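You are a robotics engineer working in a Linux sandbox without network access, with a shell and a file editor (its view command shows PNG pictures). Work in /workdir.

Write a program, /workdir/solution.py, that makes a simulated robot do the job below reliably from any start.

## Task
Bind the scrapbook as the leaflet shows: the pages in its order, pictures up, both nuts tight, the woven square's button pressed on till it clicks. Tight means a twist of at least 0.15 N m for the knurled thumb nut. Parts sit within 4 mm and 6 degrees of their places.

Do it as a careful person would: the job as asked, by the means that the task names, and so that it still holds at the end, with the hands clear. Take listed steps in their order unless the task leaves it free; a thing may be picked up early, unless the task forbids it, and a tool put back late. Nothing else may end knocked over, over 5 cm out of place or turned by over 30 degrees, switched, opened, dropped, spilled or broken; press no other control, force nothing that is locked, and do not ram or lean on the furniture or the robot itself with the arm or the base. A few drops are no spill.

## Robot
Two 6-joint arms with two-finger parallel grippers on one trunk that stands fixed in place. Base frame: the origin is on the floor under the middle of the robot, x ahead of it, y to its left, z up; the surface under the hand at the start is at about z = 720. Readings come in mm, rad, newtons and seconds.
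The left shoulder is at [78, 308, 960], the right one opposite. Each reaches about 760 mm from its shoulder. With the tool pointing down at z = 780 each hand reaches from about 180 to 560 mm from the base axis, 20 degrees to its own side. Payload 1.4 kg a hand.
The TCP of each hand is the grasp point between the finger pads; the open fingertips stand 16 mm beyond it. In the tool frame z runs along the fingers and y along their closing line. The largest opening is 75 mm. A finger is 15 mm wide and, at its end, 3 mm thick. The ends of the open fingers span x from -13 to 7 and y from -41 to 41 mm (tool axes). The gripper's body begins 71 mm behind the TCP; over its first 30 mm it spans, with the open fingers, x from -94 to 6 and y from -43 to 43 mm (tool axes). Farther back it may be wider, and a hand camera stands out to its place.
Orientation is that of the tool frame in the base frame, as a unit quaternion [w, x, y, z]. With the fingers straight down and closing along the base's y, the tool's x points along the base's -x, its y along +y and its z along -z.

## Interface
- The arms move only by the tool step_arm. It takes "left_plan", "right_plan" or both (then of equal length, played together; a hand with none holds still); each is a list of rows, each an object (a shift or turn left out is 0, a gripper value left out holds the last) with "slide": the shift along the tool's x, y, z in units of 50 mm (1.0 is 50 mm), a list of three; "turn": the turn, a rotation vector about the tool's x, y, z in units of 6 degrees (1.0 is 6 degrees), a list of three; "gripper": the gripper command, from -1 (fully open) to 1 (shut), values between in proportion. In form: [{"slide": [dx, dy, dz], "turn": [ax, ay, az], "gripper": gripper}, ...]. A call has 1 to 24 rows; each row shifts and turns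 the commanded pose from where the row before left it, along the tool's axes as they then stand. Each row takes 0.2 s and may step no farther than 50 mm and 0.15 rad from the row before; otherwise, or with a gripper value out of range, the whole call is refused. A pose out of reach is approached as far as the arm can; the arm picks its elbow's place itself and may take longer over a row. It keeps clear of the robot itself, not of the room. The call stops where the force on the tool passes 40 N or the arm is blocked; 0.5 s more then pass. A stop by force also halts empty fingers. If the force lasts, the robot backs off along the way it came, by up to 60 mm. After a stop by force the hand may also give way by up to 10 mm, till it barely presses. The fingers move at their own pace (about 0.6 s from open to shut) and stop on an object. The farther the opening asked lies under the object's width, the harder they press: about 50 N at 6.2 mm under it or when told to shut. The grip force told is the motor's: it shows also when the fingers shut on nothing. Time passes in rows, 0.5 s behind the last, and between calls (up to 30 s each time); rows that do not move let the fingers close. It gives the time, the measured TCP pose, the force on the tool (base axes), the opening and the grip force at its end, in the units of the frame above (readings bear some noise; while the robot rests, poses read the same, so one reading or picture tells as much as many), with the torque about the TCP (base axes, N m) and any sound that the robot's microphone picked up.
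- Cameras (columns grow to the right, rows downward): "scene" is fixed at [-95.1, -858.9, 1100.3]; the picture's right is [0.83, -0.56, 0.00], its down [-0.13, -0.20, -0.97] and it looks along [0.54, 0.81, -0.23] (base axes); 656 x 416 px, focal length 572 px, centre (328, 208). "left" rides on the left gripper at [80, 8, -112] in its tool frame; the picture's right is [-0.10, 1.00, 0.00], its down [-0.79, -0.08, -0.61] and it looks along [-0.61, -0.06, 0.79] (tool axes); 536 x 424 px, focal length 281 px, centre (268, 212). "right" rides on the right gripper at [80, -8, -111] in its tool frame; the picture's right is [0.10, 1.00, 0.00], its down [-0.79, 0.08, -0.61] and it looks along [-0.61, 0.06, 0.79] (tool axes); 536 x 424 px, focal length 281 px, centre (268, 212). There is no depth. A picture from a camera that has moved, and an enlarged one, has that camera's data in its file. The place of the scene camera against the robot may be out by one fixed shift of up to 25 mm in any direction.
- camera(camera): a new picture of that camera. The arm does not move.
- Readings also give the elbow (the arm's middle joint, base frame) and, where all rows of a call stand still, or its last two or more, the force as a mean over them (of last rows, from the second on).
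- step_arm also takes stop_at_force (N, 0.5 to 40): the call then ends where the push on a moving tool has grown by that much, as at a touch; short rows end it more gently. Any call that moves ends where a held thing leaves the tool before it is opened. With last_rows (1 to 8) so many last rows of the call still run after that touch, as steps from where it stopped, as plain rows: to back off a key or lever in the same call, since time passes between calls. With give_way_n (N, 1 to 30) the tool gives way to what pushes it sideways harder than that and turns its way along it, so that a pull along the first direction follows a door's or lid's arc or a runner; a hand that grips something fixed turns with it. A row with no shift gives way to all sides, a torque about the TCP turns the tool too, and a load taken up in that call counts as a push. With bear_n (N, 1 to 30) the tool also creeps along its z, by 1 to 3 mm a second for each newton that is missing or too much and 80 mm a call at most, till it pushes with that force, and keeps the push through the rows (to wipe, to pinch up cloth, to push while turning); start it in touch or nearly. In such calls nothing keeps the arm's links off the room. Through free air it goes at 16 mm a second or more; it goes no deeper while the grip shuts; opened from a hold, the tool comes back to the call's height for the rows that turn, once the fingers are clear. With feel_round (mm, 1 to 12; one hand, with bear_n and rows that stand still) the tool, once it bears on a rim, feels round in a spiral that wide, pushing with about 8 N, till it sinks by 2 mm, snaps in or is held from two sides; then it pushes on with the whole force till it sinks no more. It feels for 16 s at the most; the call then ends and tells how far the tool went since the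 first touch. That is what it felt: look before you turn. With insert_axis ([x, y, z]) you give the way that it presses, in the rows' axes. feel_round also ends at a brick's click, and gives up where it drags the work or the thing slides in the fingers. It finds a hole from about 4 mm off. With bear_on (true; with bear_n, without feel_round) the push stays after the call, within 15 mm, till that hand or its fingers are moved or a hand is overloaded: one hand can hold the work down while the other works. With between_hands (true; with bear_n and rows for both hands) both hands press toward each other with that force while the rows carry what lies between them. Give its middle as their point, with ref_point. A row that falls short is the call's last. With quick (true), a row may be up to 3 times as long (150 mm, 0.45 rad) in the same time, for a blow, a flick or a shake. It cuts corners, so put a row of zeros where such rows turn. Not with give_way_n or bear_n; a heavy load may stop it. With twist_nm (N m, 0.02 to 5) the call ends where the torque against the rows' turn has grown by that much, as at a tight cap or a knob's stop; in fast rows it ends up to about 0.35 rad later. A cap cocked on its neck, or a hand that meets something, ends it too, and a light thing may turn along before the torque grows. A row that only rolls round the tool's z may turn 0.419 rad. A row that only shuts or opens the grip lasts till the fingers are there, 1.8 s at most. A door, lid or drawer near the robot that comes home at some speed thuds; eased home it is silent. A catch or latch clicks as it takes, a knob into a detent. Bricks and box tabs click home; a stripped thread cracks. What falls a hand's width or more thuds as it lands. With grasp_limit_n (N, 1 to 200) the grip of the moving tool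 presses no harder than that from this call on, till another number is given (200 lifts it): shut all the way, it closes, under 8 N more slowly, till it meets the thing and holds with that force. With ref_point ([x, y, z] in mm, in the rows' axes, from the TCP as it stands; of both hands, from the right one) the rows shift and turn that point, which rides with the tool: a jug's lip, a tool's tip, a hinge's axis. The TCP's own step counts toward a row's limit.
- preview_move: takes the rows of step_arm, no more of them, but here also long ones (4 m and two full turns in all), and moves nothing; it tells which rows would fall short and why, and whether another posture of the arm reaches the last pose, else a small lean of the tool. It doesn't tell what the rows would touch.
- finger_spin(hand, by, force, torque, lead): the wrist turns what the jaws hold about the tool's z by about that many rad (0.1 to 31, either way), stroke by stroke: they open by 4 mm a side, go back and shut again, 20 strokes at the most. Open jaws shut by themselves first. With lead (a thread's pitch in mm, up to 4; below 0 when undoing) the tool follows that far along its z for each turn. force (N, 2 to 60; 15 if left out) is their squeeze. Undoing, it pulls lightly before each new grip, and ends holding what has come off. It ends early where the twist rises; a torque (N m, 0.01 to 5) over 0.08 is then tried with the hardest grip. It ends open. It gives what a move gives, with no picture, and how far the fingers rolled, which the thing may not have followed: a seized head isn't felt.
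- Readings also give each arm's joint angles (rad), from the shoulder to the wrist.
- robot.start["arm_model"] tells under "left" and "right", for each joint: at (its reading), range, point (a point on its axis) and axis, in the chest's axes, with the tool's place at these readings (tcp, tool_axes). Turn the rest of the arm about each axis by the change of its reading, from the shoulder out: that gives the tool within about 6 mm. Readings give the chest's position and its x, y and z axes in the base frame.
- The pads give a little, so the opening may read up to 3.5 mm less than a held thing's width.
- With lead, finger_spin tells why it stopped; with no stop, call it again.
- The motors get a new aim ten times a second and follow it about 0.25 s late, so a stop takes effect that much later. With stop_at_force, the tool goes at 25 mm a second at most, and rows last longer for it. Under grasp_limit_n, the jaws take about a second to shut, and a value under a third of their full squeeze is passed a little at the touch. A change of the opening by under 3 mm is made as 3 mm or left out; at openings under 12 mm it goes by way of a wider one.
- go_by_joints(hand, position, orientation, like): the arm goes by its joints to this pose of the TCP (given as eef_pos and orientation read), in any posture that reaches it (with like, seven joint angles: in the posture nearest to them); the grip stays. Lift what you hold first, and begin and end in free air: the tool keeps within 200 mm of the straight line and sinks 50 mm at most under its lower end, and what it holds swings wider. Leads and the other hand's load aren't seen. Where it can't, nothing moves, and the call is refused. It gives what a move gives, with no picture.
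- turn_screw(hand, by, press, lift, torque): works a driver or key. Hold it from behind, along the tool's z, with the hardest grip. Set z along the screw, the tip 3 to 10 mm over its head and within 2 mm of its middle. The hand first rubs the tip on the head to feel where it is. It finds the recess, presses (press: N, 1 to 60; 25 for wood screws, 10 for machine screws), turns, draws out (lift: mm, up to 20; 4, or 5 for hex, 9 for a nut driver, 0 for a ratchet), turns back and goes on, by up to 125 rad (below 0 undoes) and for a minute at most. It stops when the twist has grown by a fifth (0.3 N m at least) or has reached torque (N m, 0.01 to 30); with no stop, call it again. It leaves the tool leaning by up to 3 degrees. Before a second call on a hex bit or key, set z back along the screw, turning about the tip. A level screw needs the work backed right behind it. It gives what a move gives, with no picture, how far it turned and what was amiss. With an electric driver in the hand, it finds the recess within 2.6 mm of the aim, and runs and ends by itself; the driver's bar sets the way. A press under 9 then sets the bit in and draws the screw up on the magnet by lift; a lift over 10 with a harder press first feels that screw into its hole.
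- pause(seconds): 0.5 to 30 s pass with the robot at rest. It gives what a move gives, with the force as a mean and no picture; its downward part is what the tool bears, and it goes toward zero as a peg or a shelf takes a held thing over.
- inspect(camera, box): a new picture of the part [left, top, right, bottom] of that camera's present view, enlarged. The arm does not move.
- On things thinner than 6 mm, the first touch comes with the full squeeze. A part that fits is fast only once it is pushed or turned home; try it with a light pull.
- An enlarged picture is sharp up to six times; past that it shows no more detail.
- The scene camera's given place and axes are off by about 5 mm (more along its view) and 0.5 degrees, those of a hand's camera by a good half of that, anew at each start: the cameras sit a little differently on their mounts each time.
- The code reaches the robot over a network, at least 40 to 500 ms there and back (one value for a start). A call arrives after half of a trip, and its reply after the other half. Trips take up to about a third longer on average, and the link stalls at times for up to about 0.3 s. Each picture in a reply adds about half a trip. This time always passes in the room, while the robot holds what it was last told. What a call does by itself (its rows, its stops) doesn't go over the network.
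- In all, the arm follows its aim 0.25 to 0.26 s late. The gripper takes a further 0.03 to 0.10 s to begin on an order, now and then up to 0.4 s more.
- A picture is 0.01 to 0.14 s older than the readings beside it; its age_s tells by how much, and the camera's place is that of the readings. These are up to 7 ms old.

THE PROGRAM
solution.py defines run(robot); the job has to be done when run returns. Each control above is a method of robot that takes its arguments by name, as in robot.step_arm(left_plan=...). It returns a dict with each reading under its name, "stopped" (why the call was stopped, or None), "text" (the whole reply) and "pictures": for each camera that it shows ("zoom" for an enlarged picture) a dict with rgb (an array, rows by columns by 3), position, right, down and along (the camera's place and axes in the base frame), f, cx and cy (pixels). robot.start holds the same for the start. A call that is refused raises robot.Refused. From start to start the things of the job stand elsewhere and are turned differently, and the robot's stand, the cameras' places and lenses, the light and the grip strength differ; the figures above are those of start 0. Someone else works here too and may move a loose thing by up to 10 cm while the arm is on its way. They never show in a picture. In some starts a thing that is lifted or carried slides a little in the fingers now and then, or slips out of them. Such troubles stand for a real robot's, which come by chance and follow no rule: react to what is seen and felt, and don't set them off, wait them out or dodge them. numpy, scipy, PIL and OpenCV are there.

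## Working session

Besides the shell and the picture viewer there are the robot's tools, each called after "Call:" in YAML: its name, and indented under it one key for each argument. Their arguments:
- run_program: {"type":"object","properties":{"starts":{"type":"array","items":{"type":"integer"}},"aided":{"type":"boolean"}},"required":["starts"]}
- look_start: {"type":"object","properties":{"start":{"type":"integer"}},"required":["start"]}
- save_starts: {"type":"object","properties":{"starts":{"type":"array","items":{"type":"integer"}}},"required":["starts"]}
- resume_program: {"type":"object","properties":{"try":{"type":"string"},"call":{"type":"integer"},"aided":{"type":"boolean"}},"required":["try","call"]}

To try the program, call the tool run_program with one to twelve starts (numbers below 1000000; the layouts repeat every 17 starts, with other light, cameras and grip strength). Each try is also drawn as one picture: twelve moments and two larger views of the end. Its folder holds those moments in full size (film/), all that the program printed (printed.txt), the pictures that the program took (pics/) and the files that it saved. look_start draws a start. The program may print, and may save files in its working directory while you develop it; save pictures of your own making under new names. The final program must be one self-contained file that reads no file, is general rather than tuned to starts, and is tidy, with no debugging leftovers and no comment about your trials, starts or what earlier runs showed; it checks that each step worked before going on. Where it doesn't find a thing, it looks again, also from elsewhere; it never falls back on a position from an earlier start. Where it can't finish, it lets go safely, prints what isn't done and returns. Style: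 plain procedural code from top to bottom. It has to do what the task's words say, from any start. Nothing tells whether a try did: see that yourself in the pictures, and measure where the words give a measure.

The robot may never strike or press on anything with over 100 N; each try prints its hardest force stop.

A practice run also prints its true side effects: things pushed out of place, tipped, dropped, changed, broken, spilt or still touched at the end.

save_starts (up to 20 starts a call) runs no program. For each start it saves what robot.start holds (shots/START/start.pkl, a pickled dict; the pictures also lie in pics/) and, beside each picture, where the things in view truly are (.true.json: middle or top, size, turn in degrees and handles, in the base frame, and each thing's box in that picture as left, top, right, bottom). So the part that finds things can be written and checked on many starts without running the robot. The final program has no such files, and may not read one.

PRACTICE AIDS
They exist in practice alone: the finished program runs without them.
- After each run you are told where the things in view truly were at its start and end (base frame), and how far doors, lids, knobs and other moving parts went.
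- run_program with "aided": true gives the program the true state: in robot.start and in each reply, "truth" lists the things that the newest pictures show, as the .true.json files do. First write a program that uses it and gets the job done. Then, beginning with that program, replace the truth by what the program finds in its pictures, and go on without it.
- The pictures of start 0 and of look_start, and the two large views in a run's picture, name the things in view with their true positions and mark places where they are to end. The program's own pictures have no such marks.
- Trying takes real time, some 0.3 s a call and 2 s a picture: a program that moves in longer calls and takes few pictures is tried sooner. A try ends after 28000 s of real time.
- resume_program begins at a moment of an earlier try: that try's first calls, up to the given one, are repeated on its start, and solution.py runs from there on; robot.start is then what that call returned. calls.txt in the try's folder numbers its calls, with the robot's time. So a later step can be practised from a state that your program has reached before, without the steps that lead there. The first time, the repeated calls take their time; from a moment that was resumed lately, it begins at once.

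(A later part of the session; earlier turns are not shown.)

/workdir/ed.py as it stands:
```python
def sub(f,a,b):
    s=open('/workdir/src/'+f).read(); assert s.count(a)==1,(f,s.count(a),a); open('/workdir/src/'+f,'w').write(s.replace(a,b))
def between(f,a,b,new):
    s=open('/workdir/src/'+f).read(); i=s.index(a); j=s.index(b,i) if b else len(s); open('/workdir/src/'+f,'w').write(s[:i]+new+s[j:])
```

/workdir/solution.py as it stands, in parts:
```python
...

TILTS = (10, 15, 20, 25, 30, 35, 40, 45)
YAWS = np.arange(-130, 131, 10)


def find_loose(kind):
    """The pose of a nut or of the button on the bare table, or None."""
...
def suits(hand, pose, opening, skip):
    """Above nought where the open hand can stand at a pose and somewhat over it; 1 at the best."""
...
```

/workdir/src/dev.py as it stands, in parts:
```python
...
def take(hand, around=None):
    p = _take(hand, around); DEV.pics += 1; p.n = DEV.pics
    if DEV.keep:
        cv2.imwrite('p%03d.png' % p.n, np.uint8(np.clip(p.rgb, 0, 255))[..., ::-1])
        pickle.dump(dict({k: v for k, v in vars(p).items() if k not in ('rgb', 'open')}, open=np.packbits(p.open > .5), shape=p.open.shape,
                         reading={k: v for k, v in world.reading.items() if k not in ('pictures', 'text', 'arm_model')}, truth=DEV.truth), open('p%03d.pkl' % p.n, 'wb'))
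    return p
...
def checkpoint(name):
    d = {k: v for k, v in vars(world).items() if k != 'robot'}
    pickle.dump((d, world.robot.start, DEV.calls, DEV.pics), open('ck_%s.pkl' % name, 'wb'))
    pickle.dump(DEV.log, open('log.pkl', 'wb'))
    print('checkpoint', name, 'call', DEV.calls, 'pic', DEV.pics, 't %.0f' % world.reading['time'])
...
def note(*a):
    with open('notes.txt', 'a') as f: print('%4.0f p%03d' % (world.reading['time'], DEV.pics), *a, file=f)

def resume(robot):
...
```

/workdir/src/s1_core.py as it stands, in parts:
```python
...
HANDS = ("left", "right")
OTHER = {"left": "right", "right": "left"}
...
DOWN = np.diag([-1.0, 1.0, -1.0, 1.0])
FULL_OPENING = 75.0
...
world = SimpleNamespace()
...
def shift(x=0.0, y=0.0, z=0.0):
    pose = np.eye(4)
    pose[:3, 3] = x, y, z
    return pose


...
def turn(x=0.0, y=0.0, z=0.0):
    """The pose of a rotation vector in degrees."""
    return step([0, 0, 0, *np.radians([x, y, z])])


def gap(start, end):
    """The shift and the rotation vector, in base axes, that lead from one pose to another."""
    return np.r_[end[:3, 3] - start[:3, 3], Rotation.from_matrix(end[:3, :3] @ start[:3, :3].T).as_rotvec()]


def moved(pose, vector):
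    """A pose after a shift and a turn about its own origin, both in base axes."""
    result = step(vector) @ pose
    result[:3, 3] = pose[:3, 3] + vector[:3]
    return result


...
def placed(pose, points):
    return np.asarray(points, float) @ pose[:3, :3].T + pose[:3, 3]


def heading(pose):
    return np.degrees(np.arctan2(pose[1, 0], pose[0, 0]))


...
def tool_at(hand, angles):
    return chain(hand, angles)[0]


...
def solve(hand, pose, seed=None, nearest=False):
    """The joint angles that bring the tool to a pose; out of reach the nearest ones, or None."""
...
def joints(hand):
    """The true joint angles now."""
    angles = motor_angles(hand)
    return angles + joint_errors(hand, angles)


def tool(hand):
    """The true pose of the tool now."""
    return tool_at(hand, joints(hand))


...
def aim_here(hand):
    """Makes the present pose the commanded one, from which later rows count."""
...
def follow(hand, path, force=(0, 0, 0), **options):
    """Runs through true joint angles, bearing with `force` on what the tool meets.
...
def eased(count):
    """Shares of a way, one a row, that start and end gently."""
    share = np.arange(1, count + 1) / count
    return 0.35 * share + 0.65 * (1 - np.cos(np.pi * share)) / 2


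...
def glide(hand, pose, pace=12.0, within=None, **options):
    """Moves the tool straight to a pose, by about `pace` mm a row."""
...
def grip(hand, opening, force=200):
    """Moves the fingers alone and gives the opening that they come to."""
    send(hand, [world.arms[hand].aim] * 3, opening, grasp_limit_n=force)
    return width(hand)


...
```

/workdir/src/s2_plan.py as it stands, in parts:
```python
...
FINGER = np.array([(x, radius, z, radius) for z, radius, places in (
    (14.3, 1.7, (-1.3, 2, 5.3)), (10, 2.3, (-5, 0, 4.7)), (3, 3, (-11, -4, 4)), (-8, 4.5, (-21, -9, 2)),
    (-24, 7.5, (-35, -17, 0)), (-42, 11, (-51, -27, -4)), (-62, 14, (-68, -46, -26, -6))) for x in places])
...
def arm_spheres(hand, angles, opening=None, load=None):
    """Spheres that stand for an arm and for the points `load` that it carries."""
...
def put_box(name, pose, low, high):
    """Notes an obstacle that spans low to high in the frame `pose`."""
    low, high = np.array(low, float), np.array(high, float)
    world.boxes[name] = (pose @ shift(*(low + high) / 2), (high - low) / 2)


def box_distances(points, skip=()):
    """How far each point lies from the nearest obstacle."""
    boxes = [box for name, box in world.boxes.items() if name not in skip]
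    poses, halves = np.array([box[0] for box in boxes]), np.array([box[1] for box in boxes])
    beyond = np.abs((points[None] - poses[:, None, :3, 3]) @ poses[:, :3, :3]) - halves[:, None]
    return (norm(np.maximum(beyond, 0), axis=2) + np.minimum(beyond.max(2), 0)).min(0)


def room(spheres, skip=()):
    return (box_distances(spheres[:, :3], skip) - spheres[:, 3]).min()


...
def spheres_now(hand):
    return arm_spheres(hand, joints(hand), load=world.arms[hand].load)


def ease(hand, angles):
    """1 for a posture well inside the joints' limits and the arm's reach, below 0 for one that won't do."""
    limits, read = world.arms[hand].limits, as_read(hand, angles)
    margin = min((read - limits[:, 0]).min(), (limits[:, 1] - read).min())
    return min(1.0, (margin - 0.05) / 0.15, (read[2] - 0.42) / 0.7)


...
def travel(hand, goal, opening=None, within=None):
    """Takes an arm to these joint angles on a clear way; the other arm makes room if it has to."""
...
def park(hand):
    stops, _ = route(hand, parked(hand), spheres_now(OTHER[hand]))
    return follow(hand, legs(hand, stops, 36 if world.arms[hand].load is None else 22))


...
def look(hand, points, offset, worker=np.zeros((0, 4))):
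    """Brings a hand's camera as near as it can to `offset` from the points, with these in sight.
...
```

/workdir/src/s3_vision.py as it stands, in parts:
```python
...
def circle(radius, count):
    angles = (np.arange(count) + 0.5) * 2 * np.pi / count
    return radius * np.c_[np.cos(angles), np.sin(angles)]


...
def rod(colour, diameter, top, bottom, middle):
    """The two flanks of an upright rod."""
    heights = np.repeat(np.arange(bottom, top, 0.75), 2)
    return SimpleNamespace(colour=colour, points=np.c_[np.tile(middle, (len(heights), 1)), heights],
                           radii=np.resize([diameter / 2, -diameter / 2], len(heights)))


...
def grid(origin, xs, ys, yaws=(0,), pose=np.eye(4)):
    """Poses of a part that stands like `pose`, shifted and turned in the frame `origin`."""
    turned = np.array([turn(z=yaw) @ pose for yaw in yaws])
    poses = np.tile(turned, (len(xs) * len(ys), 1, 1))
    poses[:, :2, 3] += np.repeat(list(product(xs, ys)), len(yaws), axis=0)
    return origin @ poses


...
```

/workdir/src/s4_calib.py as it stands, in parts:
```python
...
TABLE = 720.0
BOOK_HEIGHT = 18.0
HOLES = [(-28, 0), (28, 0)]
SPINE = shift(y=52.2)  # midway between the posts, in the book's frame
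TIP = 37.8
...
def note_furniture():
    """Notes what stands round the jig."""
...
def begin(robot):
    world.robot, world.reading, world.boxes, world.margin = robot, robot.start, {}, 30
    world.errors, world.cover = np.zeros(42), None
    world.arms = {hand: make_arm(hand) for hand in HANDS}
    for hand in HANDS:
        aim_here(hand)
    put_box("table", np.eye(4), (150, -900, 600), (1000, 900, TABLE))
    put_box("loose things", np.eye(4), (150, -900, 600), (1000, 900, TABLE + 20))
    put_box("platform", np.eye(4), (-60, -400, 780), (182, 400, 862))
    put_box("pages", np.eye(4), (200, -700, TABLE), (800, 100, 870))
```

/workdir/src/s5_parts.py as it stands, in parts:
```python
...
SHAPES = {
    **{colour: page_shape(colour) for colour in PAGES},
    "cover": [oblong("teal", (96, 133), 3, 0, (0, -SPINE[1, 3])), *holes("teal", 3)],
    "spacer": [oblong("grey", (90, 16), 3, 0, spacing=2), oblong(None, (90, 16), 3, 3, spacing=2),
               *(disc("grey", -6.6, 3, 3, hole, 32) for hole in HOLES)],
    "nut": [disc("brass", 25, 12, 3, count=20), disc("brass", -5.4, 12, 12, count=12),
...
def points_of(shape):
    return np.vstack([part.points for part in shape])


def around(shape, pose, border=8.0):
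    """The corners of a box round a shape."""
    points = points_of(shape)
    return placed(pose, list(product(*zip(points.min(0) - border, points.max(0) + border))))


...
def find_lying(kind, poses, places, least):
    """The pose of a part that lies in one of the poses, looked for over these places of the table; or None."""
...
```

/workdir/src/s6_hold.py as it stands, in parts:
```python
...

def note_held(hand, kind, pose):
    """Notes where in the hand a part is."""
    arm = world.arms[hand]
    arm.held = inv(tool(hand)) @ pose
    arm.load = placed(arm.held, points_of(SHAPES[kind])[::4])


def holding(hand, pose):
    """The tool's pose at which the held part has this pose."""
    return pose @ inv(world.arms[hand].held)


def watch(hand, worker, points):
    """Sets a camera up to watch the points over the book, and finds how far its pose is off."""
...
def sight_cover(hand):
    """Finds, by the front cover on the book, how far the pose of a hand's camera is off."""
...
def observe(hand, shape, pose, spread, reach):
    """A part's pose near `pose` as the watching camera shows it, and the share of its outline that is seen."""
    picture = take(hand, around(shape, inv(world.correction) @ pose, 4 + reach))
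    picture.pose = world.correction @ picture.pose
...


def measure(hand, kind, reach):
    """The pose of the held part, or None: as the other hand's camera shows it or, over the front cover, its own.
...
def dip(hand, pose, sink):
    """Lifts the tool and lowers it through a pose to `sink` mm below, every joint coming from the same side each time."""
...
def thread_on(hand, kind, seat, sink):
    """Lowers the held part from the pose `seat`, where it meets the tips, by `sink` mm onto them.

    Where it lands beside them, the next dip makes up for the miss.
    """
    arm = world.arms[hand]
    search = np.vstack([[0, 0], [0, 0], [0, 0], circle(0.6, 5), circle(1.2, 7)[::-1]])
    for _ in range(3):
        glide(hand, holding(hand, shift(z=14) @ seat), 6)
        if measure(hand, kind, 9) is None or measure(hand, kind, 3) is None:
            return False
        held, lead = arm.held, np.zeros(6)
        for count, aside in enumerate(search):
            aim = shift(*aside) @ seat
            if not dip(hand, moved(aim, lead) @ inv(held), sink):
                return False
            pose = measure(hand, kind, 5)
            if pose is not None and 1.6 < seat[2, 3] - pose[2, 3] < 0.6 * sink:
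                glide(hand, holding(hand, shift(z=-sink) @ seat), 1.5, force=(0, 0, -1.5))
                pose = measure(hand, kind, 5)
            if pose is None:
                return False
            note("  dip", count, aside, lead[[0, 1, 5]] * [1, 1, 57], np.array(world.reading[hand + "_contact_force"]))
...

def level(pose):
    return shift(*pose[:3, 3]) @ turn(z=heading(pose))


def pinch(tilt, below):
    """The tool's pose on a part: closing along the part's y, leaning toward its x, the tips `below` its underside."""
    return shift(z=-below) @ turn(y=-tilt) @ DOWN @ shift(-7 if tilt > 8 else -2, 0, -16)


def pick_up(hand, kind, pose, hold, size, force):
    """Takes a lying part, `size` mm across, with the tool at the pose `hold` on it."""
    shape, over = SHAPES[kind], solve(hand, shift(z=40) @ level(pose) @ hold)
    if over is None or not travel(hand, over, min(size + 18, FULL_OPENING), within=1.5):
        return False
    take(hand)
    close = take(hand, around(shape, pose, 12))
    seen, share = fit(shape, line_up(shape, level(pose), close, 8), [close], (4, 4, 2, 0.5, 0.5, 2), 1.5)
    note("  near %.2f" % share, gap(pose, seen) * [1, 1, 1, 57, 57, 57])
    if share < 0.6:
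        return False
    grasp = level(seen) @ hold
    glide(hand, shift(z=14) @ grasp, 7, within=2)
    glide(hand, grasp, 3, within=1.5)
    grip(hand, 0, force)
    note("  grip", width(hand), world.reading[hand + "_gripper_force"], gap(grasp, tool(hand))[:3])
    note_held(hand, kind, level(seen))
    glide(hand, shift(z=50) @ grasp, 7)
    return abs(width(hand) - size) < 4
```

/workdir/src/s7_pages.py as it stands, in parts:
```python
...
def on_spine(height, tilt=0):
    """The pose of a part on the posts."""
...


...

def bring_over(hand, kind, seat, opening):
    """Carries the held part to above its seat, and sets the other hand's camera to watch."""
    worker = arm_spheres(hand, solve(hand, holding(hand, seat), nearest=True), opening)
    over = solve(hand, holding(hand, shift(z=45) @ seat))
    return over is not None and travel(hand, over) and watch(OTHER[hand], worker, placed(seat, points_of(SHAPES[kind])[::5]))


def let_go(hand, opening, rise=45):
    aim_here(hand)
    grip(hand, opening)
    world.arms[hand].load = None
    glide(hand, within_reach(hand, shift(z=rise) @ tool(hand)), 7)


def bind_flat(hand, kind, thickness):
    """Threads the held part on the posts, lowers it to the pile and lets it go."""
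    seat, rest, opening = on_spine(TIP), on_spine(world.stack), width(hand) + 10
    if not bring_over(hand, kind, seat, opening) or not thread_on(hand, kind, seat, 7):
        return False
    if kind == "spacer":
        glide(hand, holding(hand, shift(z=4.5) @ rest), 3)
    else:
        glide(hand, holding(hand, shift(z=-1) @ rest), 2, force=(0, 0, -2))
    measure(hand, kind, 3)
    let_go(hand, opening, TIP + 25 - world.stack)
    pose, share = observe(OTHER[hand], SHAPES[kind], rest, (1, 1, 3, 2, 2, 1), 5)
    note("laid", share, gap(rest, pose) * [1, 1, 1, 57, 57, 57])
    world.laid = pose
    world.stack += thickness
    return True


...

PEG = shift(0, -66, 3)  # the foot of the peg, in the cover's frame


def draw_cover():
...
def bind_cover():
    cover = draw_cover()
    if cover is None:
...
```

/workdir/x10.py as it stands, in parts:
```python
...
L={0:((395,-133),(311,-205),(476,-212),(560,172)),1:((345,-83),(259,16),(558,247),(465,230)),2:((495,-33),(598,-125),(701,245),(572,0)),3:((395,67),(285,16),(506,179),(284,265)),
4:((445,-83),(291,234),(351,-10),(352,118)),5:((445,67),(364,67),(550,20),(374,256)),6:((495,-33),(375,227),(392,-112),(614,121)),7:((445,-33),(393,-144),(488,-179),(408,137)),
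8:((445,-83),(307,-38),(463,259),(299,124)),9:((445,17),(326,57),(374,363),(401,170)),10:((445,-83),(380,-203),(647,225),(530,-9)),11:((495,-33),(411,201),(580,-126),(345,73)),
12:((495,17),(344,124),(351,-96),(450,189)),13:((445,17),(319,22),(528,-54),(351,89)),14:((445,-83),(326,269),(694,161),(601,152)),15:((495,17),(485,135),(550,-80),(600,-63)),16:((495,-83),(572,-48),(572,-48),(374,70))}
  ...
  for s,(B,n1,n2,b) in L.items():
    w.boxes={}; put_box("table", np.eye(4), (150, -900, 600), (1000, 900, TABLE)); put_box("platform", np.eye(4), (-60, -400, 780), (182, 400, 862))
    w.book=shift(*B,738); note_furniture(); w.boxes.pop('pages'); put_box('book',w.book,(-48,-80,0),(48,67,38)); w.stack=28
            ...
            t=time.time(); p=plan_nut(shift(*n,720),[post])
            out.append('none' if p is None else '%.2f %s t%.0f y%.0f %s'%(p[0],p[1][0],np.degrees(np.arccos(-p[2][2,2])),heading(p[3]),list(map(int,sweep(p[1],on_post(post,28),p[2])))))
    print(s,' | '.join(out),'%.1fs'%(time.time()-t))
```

View /tmp/m.png

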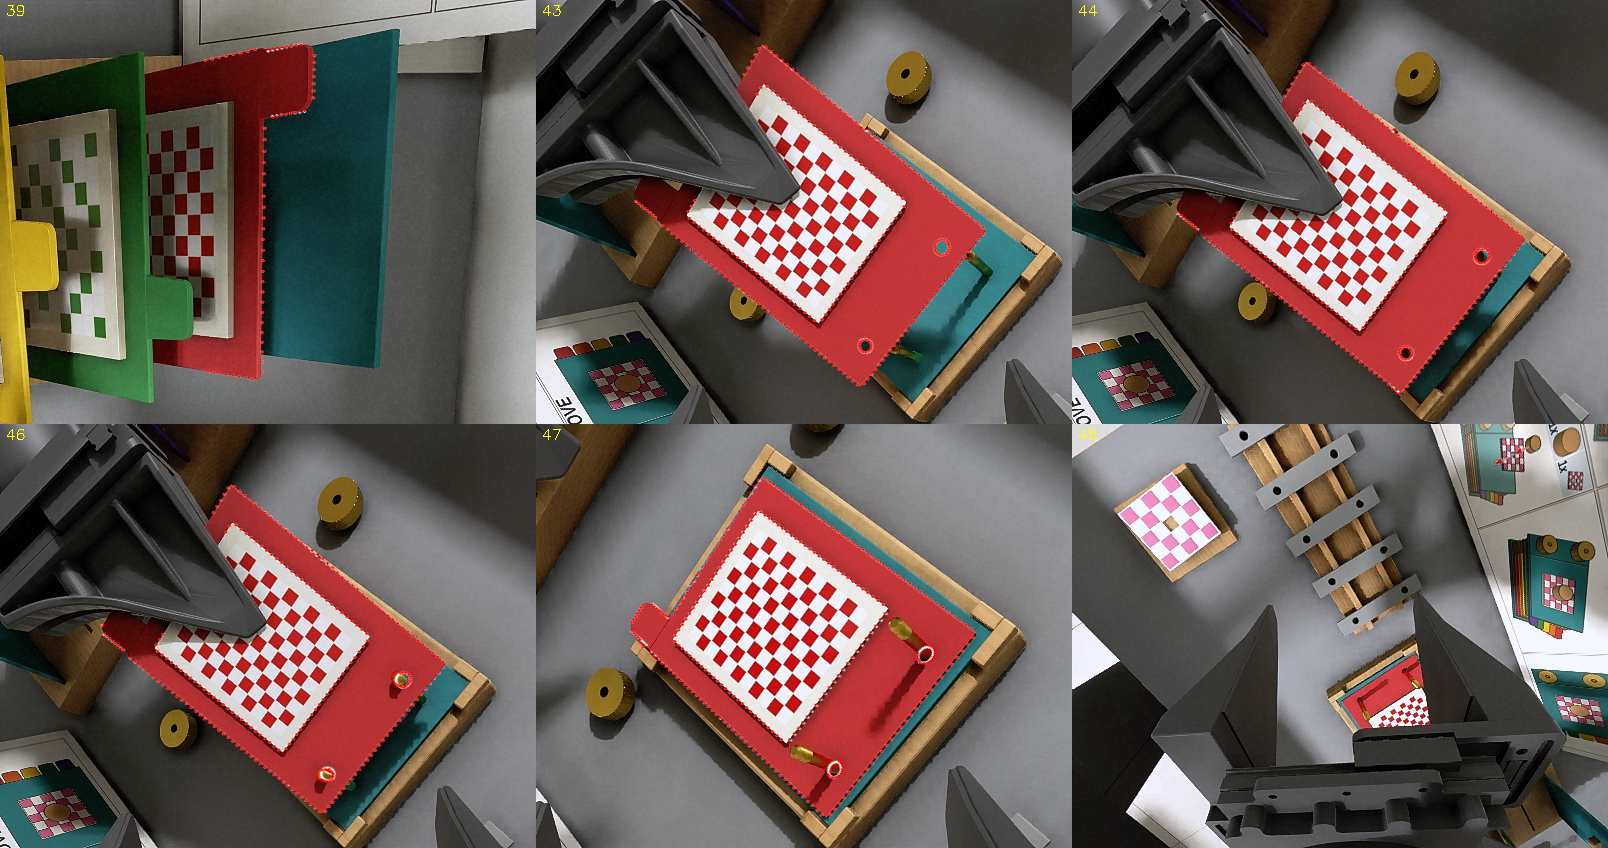

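```bash
cd /workdir; cat > src/s8_nuts.py <<'E'
# ---------------------------------------------------------------- nuts

PITCH = 0.8
TIGHT = 0.27  # N m beyond what it takes to turn the free nut


def find_loose(kind):
    """The pose of a nut or of the button on the bare table, or None."""
    poses = grid(world.book @ shift(z=-BOOK_HEIGHT), np.arange(-270, 360, 2), np.arange(-270, 370, 2))
    poses = poses[box_distances(poses[:, :3, 3] + [0, 0, 5], ("table", "loose things")) > 9]
    places = ((-105, -30), (105, -50), (-105, 130), (110, 130), (-100, 290), (150, 290), (260, 300))
    return find_lying(kind, poses, places, 0.72)


def on_post(post, height):
    return on_spine(height) @ shift(*post)


def sweep(hand, post, hold):
    """The yaws between which a hand can turn a nut, the higher one first."""
    good = [suits(hand, on_post(post, world.stack) @ turn(z=yaw) @ hold, 36) > 0.3 for yaw in YAWS]
    runs = [(first, last) for first in range(len(YAWS)) for last in range(first, min(first + 13, len(YAWS)))
            if all(good[first:last + 1])]
    first, last = max(runs, key=lambda run: (run[1] - run[0], -abs(YAWS[run[0]] + YAWS[run[1]])), default=(0, 0))
    return YAWS[last], YAWS[first]


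def plan_nut(nut, posts):
    """The hand, the grip, the nut's pose turned for it and the post that make the easiest job."""
    plans = []
    for hand, tilt in product(HANDS, TILTS):
        hold = shift(-1) @ pinch(tilt, -3.5)
        worth, yaw = best_yaw(hand, [nut], hold, 39)
        for post in posts if worth > 0 else []:
            high, low = sweep(hand, post, hold)
            plans.append((min(worth + 0.3, 0.9, (high - low) / 120) - tilt / 500, hand, hold, nut @ turn(z=yaw), post))
    return max(plans, key=lambda plan: plan[0], default=None)


def start_nut(hand, post, yaw):
    """Sets the held nut on a post, where it catches."""
    seat = on_post(post, TIP + 1) @ turn(z=yaw)
    if not bring_over(hand, "nut", seat, 36):
        return False
    pose, share = observe(hand, [rod(None, 4.8, -2, -9, (0, 0))], seat, (0.7, 0.7, 0.01, 0.01, 0.01, 0.01), 2)
    note("post", share, gap(seat, pose)[:3])
    return thread_on(hand, "nut", shift(*gap(seat, pose)[:2]) @ seat if share > 0.3 else seat, 8)


def sight_nut(hand, nut):
    """A nut's pose near `nut` as a hand's camera has it, or None."""
    world.correction = np.eye(4)
    pose, share = observe(hand, SHAPES["nut"], nut, (1.5, 1.5, 1.5, 1, 1, 0.01), 4)
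    note("  nut %.2f" % share, gap(world.book @ SPINE, pose) * [1, 1, 1, 57, 57, 57])
    return shift(*pose[:3, 3]) @ turn(z=heading(world.book)) if share > 0.5 else None


def swing(hand, nut, hold, yaws, **options):
    """Turns the hand round a nut's axis, through these yaws."""
    path = [joints(hand)]
    for yaw in yaws:
        path.append(solve(hand, nut @ turn(z=yaw) @ hold, path[-1], True))
    return follow(hand, path[1:], **options)


def twist(hand, nut):
    """The torque (N m) against a clockwise turn round the nut's axis, with the joints' friction in it."""
    lever = (tool(hand)[:3, 3] - nut[:3, 3]) / 1000
    return (np.cross(lever, world.reading[hand + "_contact_force"]) + world.reading[hand + "_torque"])[2]


def yaw_now(hand, nut, hold):
    return heading(inv(nut) @ tool(hand) @ inv(hold))
E
cat > src/s9_top.py <<'E'
# ---------------------------------------------------------------- woven square and button

def on_peg(height):
    """The pose of a part on the front cover's peg."""
    return world.cover @ PEG @ shift(z=height)


def bind_square():
    poses = grid(world.book @ shift(z=-2), np.arange(-95, -55, 2), np.arange(260, 300, 2), np.arange(-12, 13, 4))
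    square = find_lying("square", poses, ((-75, 280), (-75, 240)), 0.6)
    if square is None:
        return False
    plans = [(*best_yaw(hand, [level(square), on_peg(6)], pinch(tilt, 2.5), 70, (-90, 0, 90)), hand, tilt)
             for hand, tilt in product(HANDS, TILTS)]
    worth, yaw, hand, tilt = max(plans, key=lambda plan: plan[0] - plan[3] / 500)
    note("square plan", worth, yaw, hand, tilt)
    seat = on_peg(PEG_HEIGHT) @ turn(z=yaw)
    if not (pick_up(hand, "square", square @ turn(z=yaw), pinch(tilt, 2.5), 54, 6)
            and bring_over(hand, "square", seat, 64) and thread_on(hand, "square", seat, 5.5)):
        return False
    let_go(hand, 66, 30)
    sight_cover(hand)
    pose, share = observe(hand, SHAPES["square"], on_peg(0), (1, 1, 3, 2, 2, 3), 4)
    note("laid", share, gap(on_peg(0), pose) * [1, 1, 1, 57, 57, 57])
    return True
E
python3 - <<'E'
from ed import *
between('s6_hold.py','def level(','def pinch(','''def level(pose):
    return shift(*pose[:3, 3]) @ turn(z=heading(pose))


''')
sub('s6_hold.py','''def pick_up(''','''def suits(hand, pose, opening):
    """Above nought where the open hand can stand at a pose and somewhat over it; 1 at the best."""
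    postures = [solve(hand, shift(z=z) @ pose) for z in (0, 40)]
    if any(angles is None for angles in postures):
        return -1
    fingers, body = np.split(arm_spheres(hand, postures[0], opening), [2 * len(FINGER)])
    under = [name for name in world.boxes if box_distances(placed(pose, [[2, 0, 16]]) - [0, 0, 8], set(world.boxes) - {name}) < 0]
    return min(*(ease(hand, angles) for angles in postures), room(fingers, under) / 10, (room(body, ["loose things"]) - 5) / 30)


def best_yaw(hand, poses, hold, opening, yaws=YAWS):
    """How well a part can be gripped in all its poses at best, and the yaw by which they are turned for that."""
    return max((min(suits(hand, pose @ turn(z=yaw) @ hold, opening) for pose in poses) - abs(yaw) / 1e4, yaw) for yaw in yaws)


def pick_up(''')
sub('s6_hold.py','''def note_held(''','''TILTS = (10, 15, 20, 25, 30, 35, 40, 45)
YAWS = np.arange(-130, 131, 10)


def note_held(''')
sub('s6_hold.py','min(size + 18, FULL_OPENING)','size + 14')
between('s7_pages.py','def bring_over(','def let_go(','''def bring_over(hand, kind, seat, opening):
    """Carries the held part to above its seat, and sets the camera that is to watch it."""
    worker = arm_spheres(hand, solve(hand, holding(hand, seat), nearest=True), opening)
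    over = solve(hand, holding(hand, shift(z=45) @ seat))
    if world.cover is not None:
        park(OTHER[hand])
    if over is None or not travel(hand, over):
        return False
    if world.cover is None:
        return watch(OTHER[hand], worker, placed(seat, points_of(SHAPES[kind])[::5]))
    take(hand)
    return glide(hand, holding(hand, shift(z=20) @ seat), 6) and sight_cover(hand)


''')
sub('s7_pages.py','''PEG = shift(0, -66, 3)  # the foot of the peg, in the cover's frame
''','''PEG = shift(0, -66, 3)  # the foot of the peg, in the cover's frame
PEG_HEIGHT = 9.0
''')
sub('s7_pages.py','''def bind_flat(''','''def press(hand, spot, force, rub=0.0):
    """Presses with the shut fingertips on a spot (a pose), and rubs it by `rub` mm to all sides."""
    (worth, yaw), tilt = max(((best_yaw(hand, [spot], pinch(tilt, 0), 0), tilt) for tilt in TILTS),
                             key=lambda plan: plan[0][0] - plan[1] / 100)
    touch = spot @ turn(z=yaw) @ pinch(tilt, 0)
    if worth < 0 or not travel(hand, solve(hand, shift(z=30) @ touch), 0):
        return False
    glide(hand, shift(z=5) @ touch, 5, within=1.5)
    glide(hand, shift(z=-2) @ touch, 1.5, force=(0, 0, -2))
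    angles = joints(hand)
    for x, y in np.vstack([circle(rub, 5)[[0, 2, 4, 1, 3]], [0, 0]]) if rub else []:
        follow(hand, [solve(hand, shift(x, y) @ tool_at(hand, angles), angles, True)] * 3, force=(0, 0, -force))
        note("  rub", gap(touch, tool(hand))[:3], world.reading[hand + "_contact_force"])
    aim_here(hand)
    return glide(hand, shift(z=30) @ touch, 6)


def bind_flat(''')
sub('s7_pages.py','''    world.laid = pose
''','''    for _ in range(3):
        if pose[2, 3] - rest[2, 3] > 1.6:
            press(hand, pose @ shift(z=3), 3, 2)
            watch(OTHER[hand], spheres_now(hand), placed(rest, points_of(SHAPES[kind])[::5]))
            pose, share = observe(OTHER[hand], SHAPES[kind], rest, (1, 1, 3, 2, 2, 1), 5)
            note("laid", share, gap(rest, pose) * [1, 1, 1, 57, 57, 57])
    world.laid = pose
''')
E
cat > src/t_nut.py <<'E'
def extra(): return [(k, str(v)[:90]) for k, v in world.reading.items() if not k.startswith(('left', 'right', 'chest', 'text', 'pict', 'truth', 'time')) and v]
def one_nut(posts):
    nut = find_loose('nut')
    _, hand, hold, nut, post = plan_nut(nut, posts); posts.remove(post)
    note(hand, post, heading(nut), np.degrees(np.arccos(-hold[2, 2])))
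    if not pick_up(hand, 'nut', nut, hold, 25, 30): return
    high, low = sweep(hand, post, hold)
    if not start_nut(hand, post, high): return
    nut = tool(hand) @ world.arms[hand].held; nut = shift(*nut[:3, 3]) @ turn(z=heading(world.book))
    mine = inv(nut @ turn(z=high)) @ tool(hand); world.arms[hand].load = None
    seated = 0
    for stroke in range(32):
        if not seated:
            seated = not swing(hand, nut, mine, high + (low - high) * eased(int((high - low) / 5.5) + 1), force=(0, 0, -2.5), twist_nm=0.1)
            r = world.reading
            note('stroke', stroke, 'twist %.3f yaw %.1f' % (twist(hand, nut), yaw_now(hand, nut, mine)), r[hand + '_gripper_force'], r[hand + '_contact_force'], gap(nut, tool(hand) @ inv(mine))[:3], extra())
        else:
            yaw = high; y0 = yaw_now(hand, nut, hold)
            if seated == 1:
                for k in range(40):
                    yaw -= 1.5
                    swing(hand, nut, hold, [yaw] * 2, force=(0, 0, -3))
                    note('   step %.1f %.2f twist %.3f' % (yaw - high, yaw_now(hand, nut, hold) - y0, twist(hand, nut)), world.reading[hand + '_contact_force'], world.reading[hand + '_torque'], gap(nut, tool(hand) @ inv(hold))[:3], extra())
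                    if twist(hand, nut) > 0.36: break
            else:
                ok = swing(hand, nut, hold, high - np.arange(1, 24) * 0.8, force=(0, 0, -3), twist_nm=0.25)
                note('   slow', ok, yaw_now(hand, nut, hold) - y0, twist(hand, nut), world.reading[hand + '_torque'], gap(nut, tool(hand) @ inv(hold))[:3], extra())
            seated += 1
        aim_here(hand); grip(hand, 36)
        if seated == 3: break
        mine = hold; at = yaw_now(hand, nut, hold)
        swing(hand, nut, hold, at + (high - at) * eased(int((high - at) / 6.5) + 1))
        seen = sight_nut(hand, nut)
        if seen is None: break
        nut = seen
        glide(hand, nut @ turn(z=high) @ hold, 3, within=1.5)
        grip(hand, 0, 200 if seated else 25)
    let_go(hand, 40); sight_cover(hand)
    put_box('nut%d' % len(posts), on_post(post, 28), (-10, -10, 0), (10, 10, 12))
    return True
def run(robot):
    resume(robot); world.cover = None; world.stack = 25
    world.boxes.pop('pages', None)
    if not bind_cover(): return
    world.cover = shift(*world.laid[:2, 3], world.book[2, 3] + 25) @ turn(z=heading(world.laid))
    world.stack = 28
    note_furniture(); world.boxes.pop('pages'); put_box('book', world.book, (-48, -80, 0), (48, 67, 28)); world.boxes.pop('posts')
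    for i, p in enumerate(HOLES): put_box('post%d' % i, on_post(p, 0), (-3, -3, 0), (3, 3, 39))
    checkpoint('cover')
    posts = list(HOLES)
    if not one_nut(posts): return
    checkpoint('nut1')
    print(bind_square())
    checkpoint('square')
    b = find_loose('button')
    plans = []
    for hand, tilt in product(HANDS, TILTS):
        hold = shift(-1) @ pinch(tilt, -3)
        (w1, y1), (w2, y2) = best_yaw(hand, [b], hold, 38), best_yaw(hand, [on_peg(3)], hold, 34)
        plans.append((min(w1 + 0.3, w2) - tilt / 100, hand, hold, y1, y2))
    _, hand, hold, y1, y2 = max(plans, key=lambda p: p[0])
    note('button plan', _, hand, y1, y2, np.degrees(np.arccos(-hold[2, 2])))
    if not pick_up(hand, 'button', b @ turn(z=y1), hold, 24, 200): return
    take(hand, around(SHAPES['button'], tool(hand) @ world.arms[hand].held))
    # show its underside to the other hand
    show = shift(430, 0, 950) @ turn(x=-75) @ turn(z=-90) @ DOWN
    for z in (-90, 0, -45):
        q = solve(hand, shift(430, 30, 930) @ turn(x=-70) @ turn(z=z) @ DOWN)
        if q is not None and ease(hand, q) > 0 and travel(hand, q):
            B = tool(hand) @ world.arms[hand].held
            if look(OTHER[hand], placed(B, [[0, 0, -2], [5, 5, -2]]), -B[:3, 2] * 200 + [-30, 0, 90], spheres_now(hand)):
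                take(OTHER[hand]); take(OTHER[hand], around(SHAPES['button'], B)); break
    checkpoint('button')
    seat = on_peg(PEG_HEIGHT) @ turn(z=y2)
    if not bring_over(hand, 'button', seat, 34): return
    glide(hand, holding(hand, shift(z=14) @ seat), 6); measure(hand, 'button', 6)
    held, lead = world.arms[hand].held, np.zeros(6)
    for k in range(4):
        dip(hand, moved(seat, lead) @ inv(held), 5); pose = measure(hand, 'button', 5)
        if pose is None: return
        note('button', gap(seat, pose) * [1, 1, 1, 57, 57, 57], extra())
        if norm(gap(seat, pose)[:2]) < 0.7 or gap(seat, pose)[2] < -1.5: break
        lead += gap(pose, seat) * [1, 1, 0, 0, 0, 0] * 0.8
    angles = joints(hand); start = tool(hand)
    for f in range(4, 32, 3):
        ok = follow(hand, [angles] * 4, force=(0, 0, -f))
        note('push', f, gap(start, tool(hand)) * [1, 1, 1, 57, 57, 57], world.reading[hand + '_contact_force'], extra())
        measure(hand, 'button', 4)
        if not ok or 'click' in world.reading['text']: break
    for f in np.linspace(f, 0, 4)[1:]: follow(hand, [angles] * 2, force=(0, 0, -f))
    let_go(hand, 36); take(hand, around(SHAPES['button'], seat, 20))
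    checkpoint('end')
E
./mk.sh t_nut.py; cat > x12.py <<'E'
from x10 import *
for s,(B,n1,n2,b) in L.items():
    w.boxes={}; put_box("table", np.eye(4), (150, -900, 600), (1000, 900, TABLE)); put_box("loose things", np.eye(4), (150, -900, 600), (1000, 900, TABLE + 20)); put_box("platform", np.eye(4), (-60, -400, 780), (182, 400, 862))
    w.book=shift(*B,738); note_furniture(); w.boxes.pop('pages'); w.boxes.pop('posts'); put_box('book',w.book,(-48,-80,0),(48,67,28)); w.stack=28; w.cover=on_spine(25)
    for i, p in enumerate(HOLES): put_box('nut%d' % i, on_post(p, 28), (-10, -10, 0), (10, 10, 12))
    out=[]
    for n in (n1,n2):
        for post in HOLES:
            t=time.time(); p=plan_nut(shift(*n,720),[post])
            out.append('none' if p is None else '%.2f %s t%.0f y%.0f %s'%(p[0],p[1][0],np.degrees(np.arccos(-p[2][2,2])),heading(p[3]),list(map(int,sweep(p[1],post,p[2])))))
    square=w.book@shift(-75,280,-2)
    plans = [(*best_yaw(hand, [level(square), on_peg(6)], pinch(tilt, 2.5), 70, (-90, 0, 90)), hand, tilt) for hand, tilt in product(HANDS, TILTS)]
    sq=max(plans, key=lambda plan: plan[0] - plan[3] / 500)
    plans=[]
    for hand, tilt in product(HANDS, TILTS):
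        hold = shift(-1) @ pinch(tilt, -3)
        (w1, y1), (w2, y2) = best_yaw(hand, [shift(*b,720)], hold, 38), best_yaw(hand, [on_peg(3)], hold, 34)
        plans.append((round(min(w1 + 0.3, w2) - tilt / 100,2), hand, tilt, int(y1), int(y2)))
    print(s,' | '.join(out),'SQ %.2f'%sq[0],sq[1:],'BU %.2f'%max(plans)[0],max(plans)[1:],flush=True)
E
python3 x12.py
```

```text
0 0.88 r t10 y130 [60, -60] | 0.88 r t10 y130 [60, -60] | 0.88 r t10 y-50 [60, -60] | 0.88 r t10 y-50 [60, -60] SQ 0.99 (90, 'right', 25) BU 0.40 ('left', 25, 0, -40)
1 0.88 r t10 y70 [60, -60] | 0.88 r t10 y70 [60, -60] | 0.88 l t10 y-90 [60, -60] | 0.88 l t10 y-90 [60, -60] SQ 0.99 (-90, 'left', 20) BU 0.85 ('left', 15, 0, -30)
2 0.85 r t25 y20 [80, -40] | 0.83 r t35 y10 [90, -20] | 0.78 l t45 y-30 [50, -70] | 0.78 l t45 y-30 [40, -80] SQ 1.00 (0, 'left', 35) BU 0.34 ('right', 30, 0, 0)
3 0.88 l t10 y-60 [60, -60] | 0.88 l t10 y-60 [60, -60] | 0.88 l t10 y-90 [60, -60] | 0.88 l t10 y-90 [60, -60] SQ 0.99 (-90, 'left', 10) BU 0.90 ('left', 10, -60, 0)
4 0.88 l t10 y-60 [60, -60] | 0.86 l t20 y70 [20, -100] | 0.88 l t10 y-10 [60, -60] | 0.88 r t10 y-10 [60, -60] SQ 0.99 (-90, 'left', 40) BU 0.85 ('right', 15, 50, 0)
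5 0.85 l t25 y0 [60, -60] | 0.85 l t25 y0 [60, -60] | 0.85 l t25 y-20 [60, -60] | 0.85 l t25 y-20 [60, -60] SQ 1.00 (0, 'left', 10) BU 0.90 ('left', 10, 0, 0)
6 0.56 l t45 y0 [50, -70] | 0.56 l t45 y0 [40, -80] | 0.87 r t15 y0 [80, -40] | 0.85 l t25 y-10 [30, -90] SQ 1.00 (0, 'left', 35) BU 0.40 ('left', 25, -20, -20)
7 0.88 r t10 y-70 [60, -60] | 0.87 r t15 y-80 [100, -20] | 0.88 r t10 y80 [60, -60] | 0.87 r t15 y80 [100, -20] SQ 1.00 (0, 'left', 25) BU 0.75 ('left', 20, 0, -40)
8 0.88 l t10 y-50 [60, -60] | 0.88 r t10 y50 [60, -60] | 0.88 l t10 y70 [60, -60] | 0.86 l t20 y80 [20, -100] SQ 0.99 (-90, 'left', 40) BU 0.90 ('right', 10, 120, 0)
9 0.88 l t10 y-30 [60, -60] | 0.88 l t10 y-30 [60, -60] | 0.88 l t10 y50 [60, -60] | 0.88 l t10 y50 [60, -60] SQ 1.00 (0, 'left', 15) BU 0.85 ('left', 15, 0, 0)
10 0.88 r t10 y-40 [60, -60] | 0.88 r t10 y-40 [60, -60] | 0.84 l t30 y-10 [50, -70] | 0.84 l t30 y-10 [30, -90] SQ 0.99 (-90, 'left', 40) BU 0.65 ('right', 20, 30, 0)
11 0.88 l t10 y-90 [60, -60] | 0.63 l t20 y-90 [10, -70] | 0.86 r t20 y20 [80, -40] | 0.80 r t35 y70 [90, -20] SQ 1.00 (0, 'left', 35) BU 0.80 ('right', 20, 30, 0)
12 0.88 l t10 y0 [60, -60] | 0.87 l t15 y-20 [50, -70] | 0.88 l t10 y50 [60, -60] | 0.87 l t15 y-10 [50, -70] SQ 0.99 (0, 'left', 25) BU 0.63 ('left', 20, 0, -30)
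13 0.88 l t10 y-40 [60, -60] | 0.88 l t10 y-40 [60, -60] | 0.86 r t20 y20 [80, -40] | 0.77 r t30 y10 [100, -10] SQ 1.00 (0, 'left', 15) BU 0.85 ('right', 15, -20, 20)
14 0.88 l t10 y40 [60, -60] | 0.86 l t20 y50 [20, -100] | none | none SQ 0.99 (-90, 'left', 40) BU 0.34 ('left', 30, -40, 0)
15 0.87 l t15 y20 [60, -60] | 0.87 l t15 y20 [50, -70] | 0.78 r t25 y-40 [90, -10] | 0.60 r t35 y90 [80, 0] SQ 0.99 (0, 'left', 25) BU 0.36 ('right', 30, 20, 0)
16 0.79 r t25 y10 [60, -60] | 0.79 r t25 y10 [90, -30] | 0.79 r t25 y10 [60, -60] | 0.79 r t25 y10 [90, -30] SQ 0.90 (0, 'left', 45) BU 0.85 ('right', 15, 0, 0)
```

Call:
resume_program:
  try: "024_start0"
  call: 411
  aided: true

```text
start 0: the program ran to its end; ended at 1804 s after 429 calls; force stops 0; side effects: none; picture: runs/029_start0/film.png
truly, at the start (base frame, mm): red scrapbook page middle [466.0, -358.0, 797.0], turned 180.0 degrees; spine spacer middle [435.0, 170.0, 735.0], turned -91.0 degrees; orange scrapbook page middle [298.0, -358.0, 797.0], turned 180.0 degrees; spine spacer middle [435.0, 126.0, 735.0], turned -90.0 degrees; yellow scrapbook page middle [382.0, -358.0, 797.0], turned 180.0 degrees; spine spacer middle [435.0, 82.0, 735.0], turned -89.0 degrees; green scrapbook page middle [424.0, -358.0, 797.0], turned -180.0 degrees; spine spacer middle [435.0, 38.0, 735.0], turned -91.0 degrees; purple scrapbook page middle [340.0, -358.0, 797.0], turned -180.0 degrees; spine spacer middle [435.0, -6.0, 735.0], turned -90.0 degrees; scrapbook front cover middle [505.0, -358.0, 792.0], turned 180.0 degrees; woven square middle [320.0, 147.0, 737.0], turned -86.0 degrees; wooden button middle [560.0, 172.0, 725.0], turned -17.0 degrees; knurled thumb nut middle [311.0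, -205.0, 726.0], turned 41.0 degrees; yellow bead middle [280.0, -563.0, 727.0], turned 0.0 degrees; yellow bead middle [280.0, -613.0, 727.0], turned 0.0 degrees
truly, at the end (base frame, mm): red scrapbook page middle [396.0, -141.0, 742.0], turned -90.0 degrees; orange scrapbook page middle [394.0, -141.0, 747.0], turned -90.0 degrees; yellow scrapbook page middle [394.0, -142.0, 752.0], turned -90.0 degrees; green scrapbook page middle [394.0, -141.0, 757.0], turned -91.0 degrees; purple scrapbook page middle [396.0, -141.0, 762.0], turned -89.0 degrees; scrapbook front cover middle [394.0, -133.0, 771.0], turned -91.0 degrees; woven square middle [393.0, -147.0, 769.0], turned -90.0 degrees; wooden button middle [394.0, -147.0, 776.0], turned -57.0 degrees; knurled thumb nut middle [367.0, -80.0, 773.0], turned -80.0 degrees; knurled thumb nut middle [476.0, -212.0, 726.0], turned -25.0 degrees; scrapbook back cover middle [395.0, -132.0, 757.0], turned -90.0 degrees; scrapbook leaflet middle [645.0, -98.0, 853.0], turned -92.0 degrees; short stem middle [440.0, -498.0, 771.0], turned -90.0 degrees; rose calyx middle [355.0, -505.0, 725.0], turned -90.0 degrees; short stem middle [440.0, -548.0, 770.0], turned -90.0 degrees; yellow bead middle [280.0, -563.0, 727.0], turned 0.0 degrees
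resume (np.float64(0.6057725364274121), '/workdir/runs/024_start0/ck_purple.pkl') 927.9
checkpoint cover call 480 pic 159 t 1054
checkpoint nut1 call 713 pic 193 t 1595
True
checkpoint square call 750 pic 209 t 1652
checkpoint button call 800 pic 236 t 1749
checkpoint end call 840 pic 257 t 1803
```

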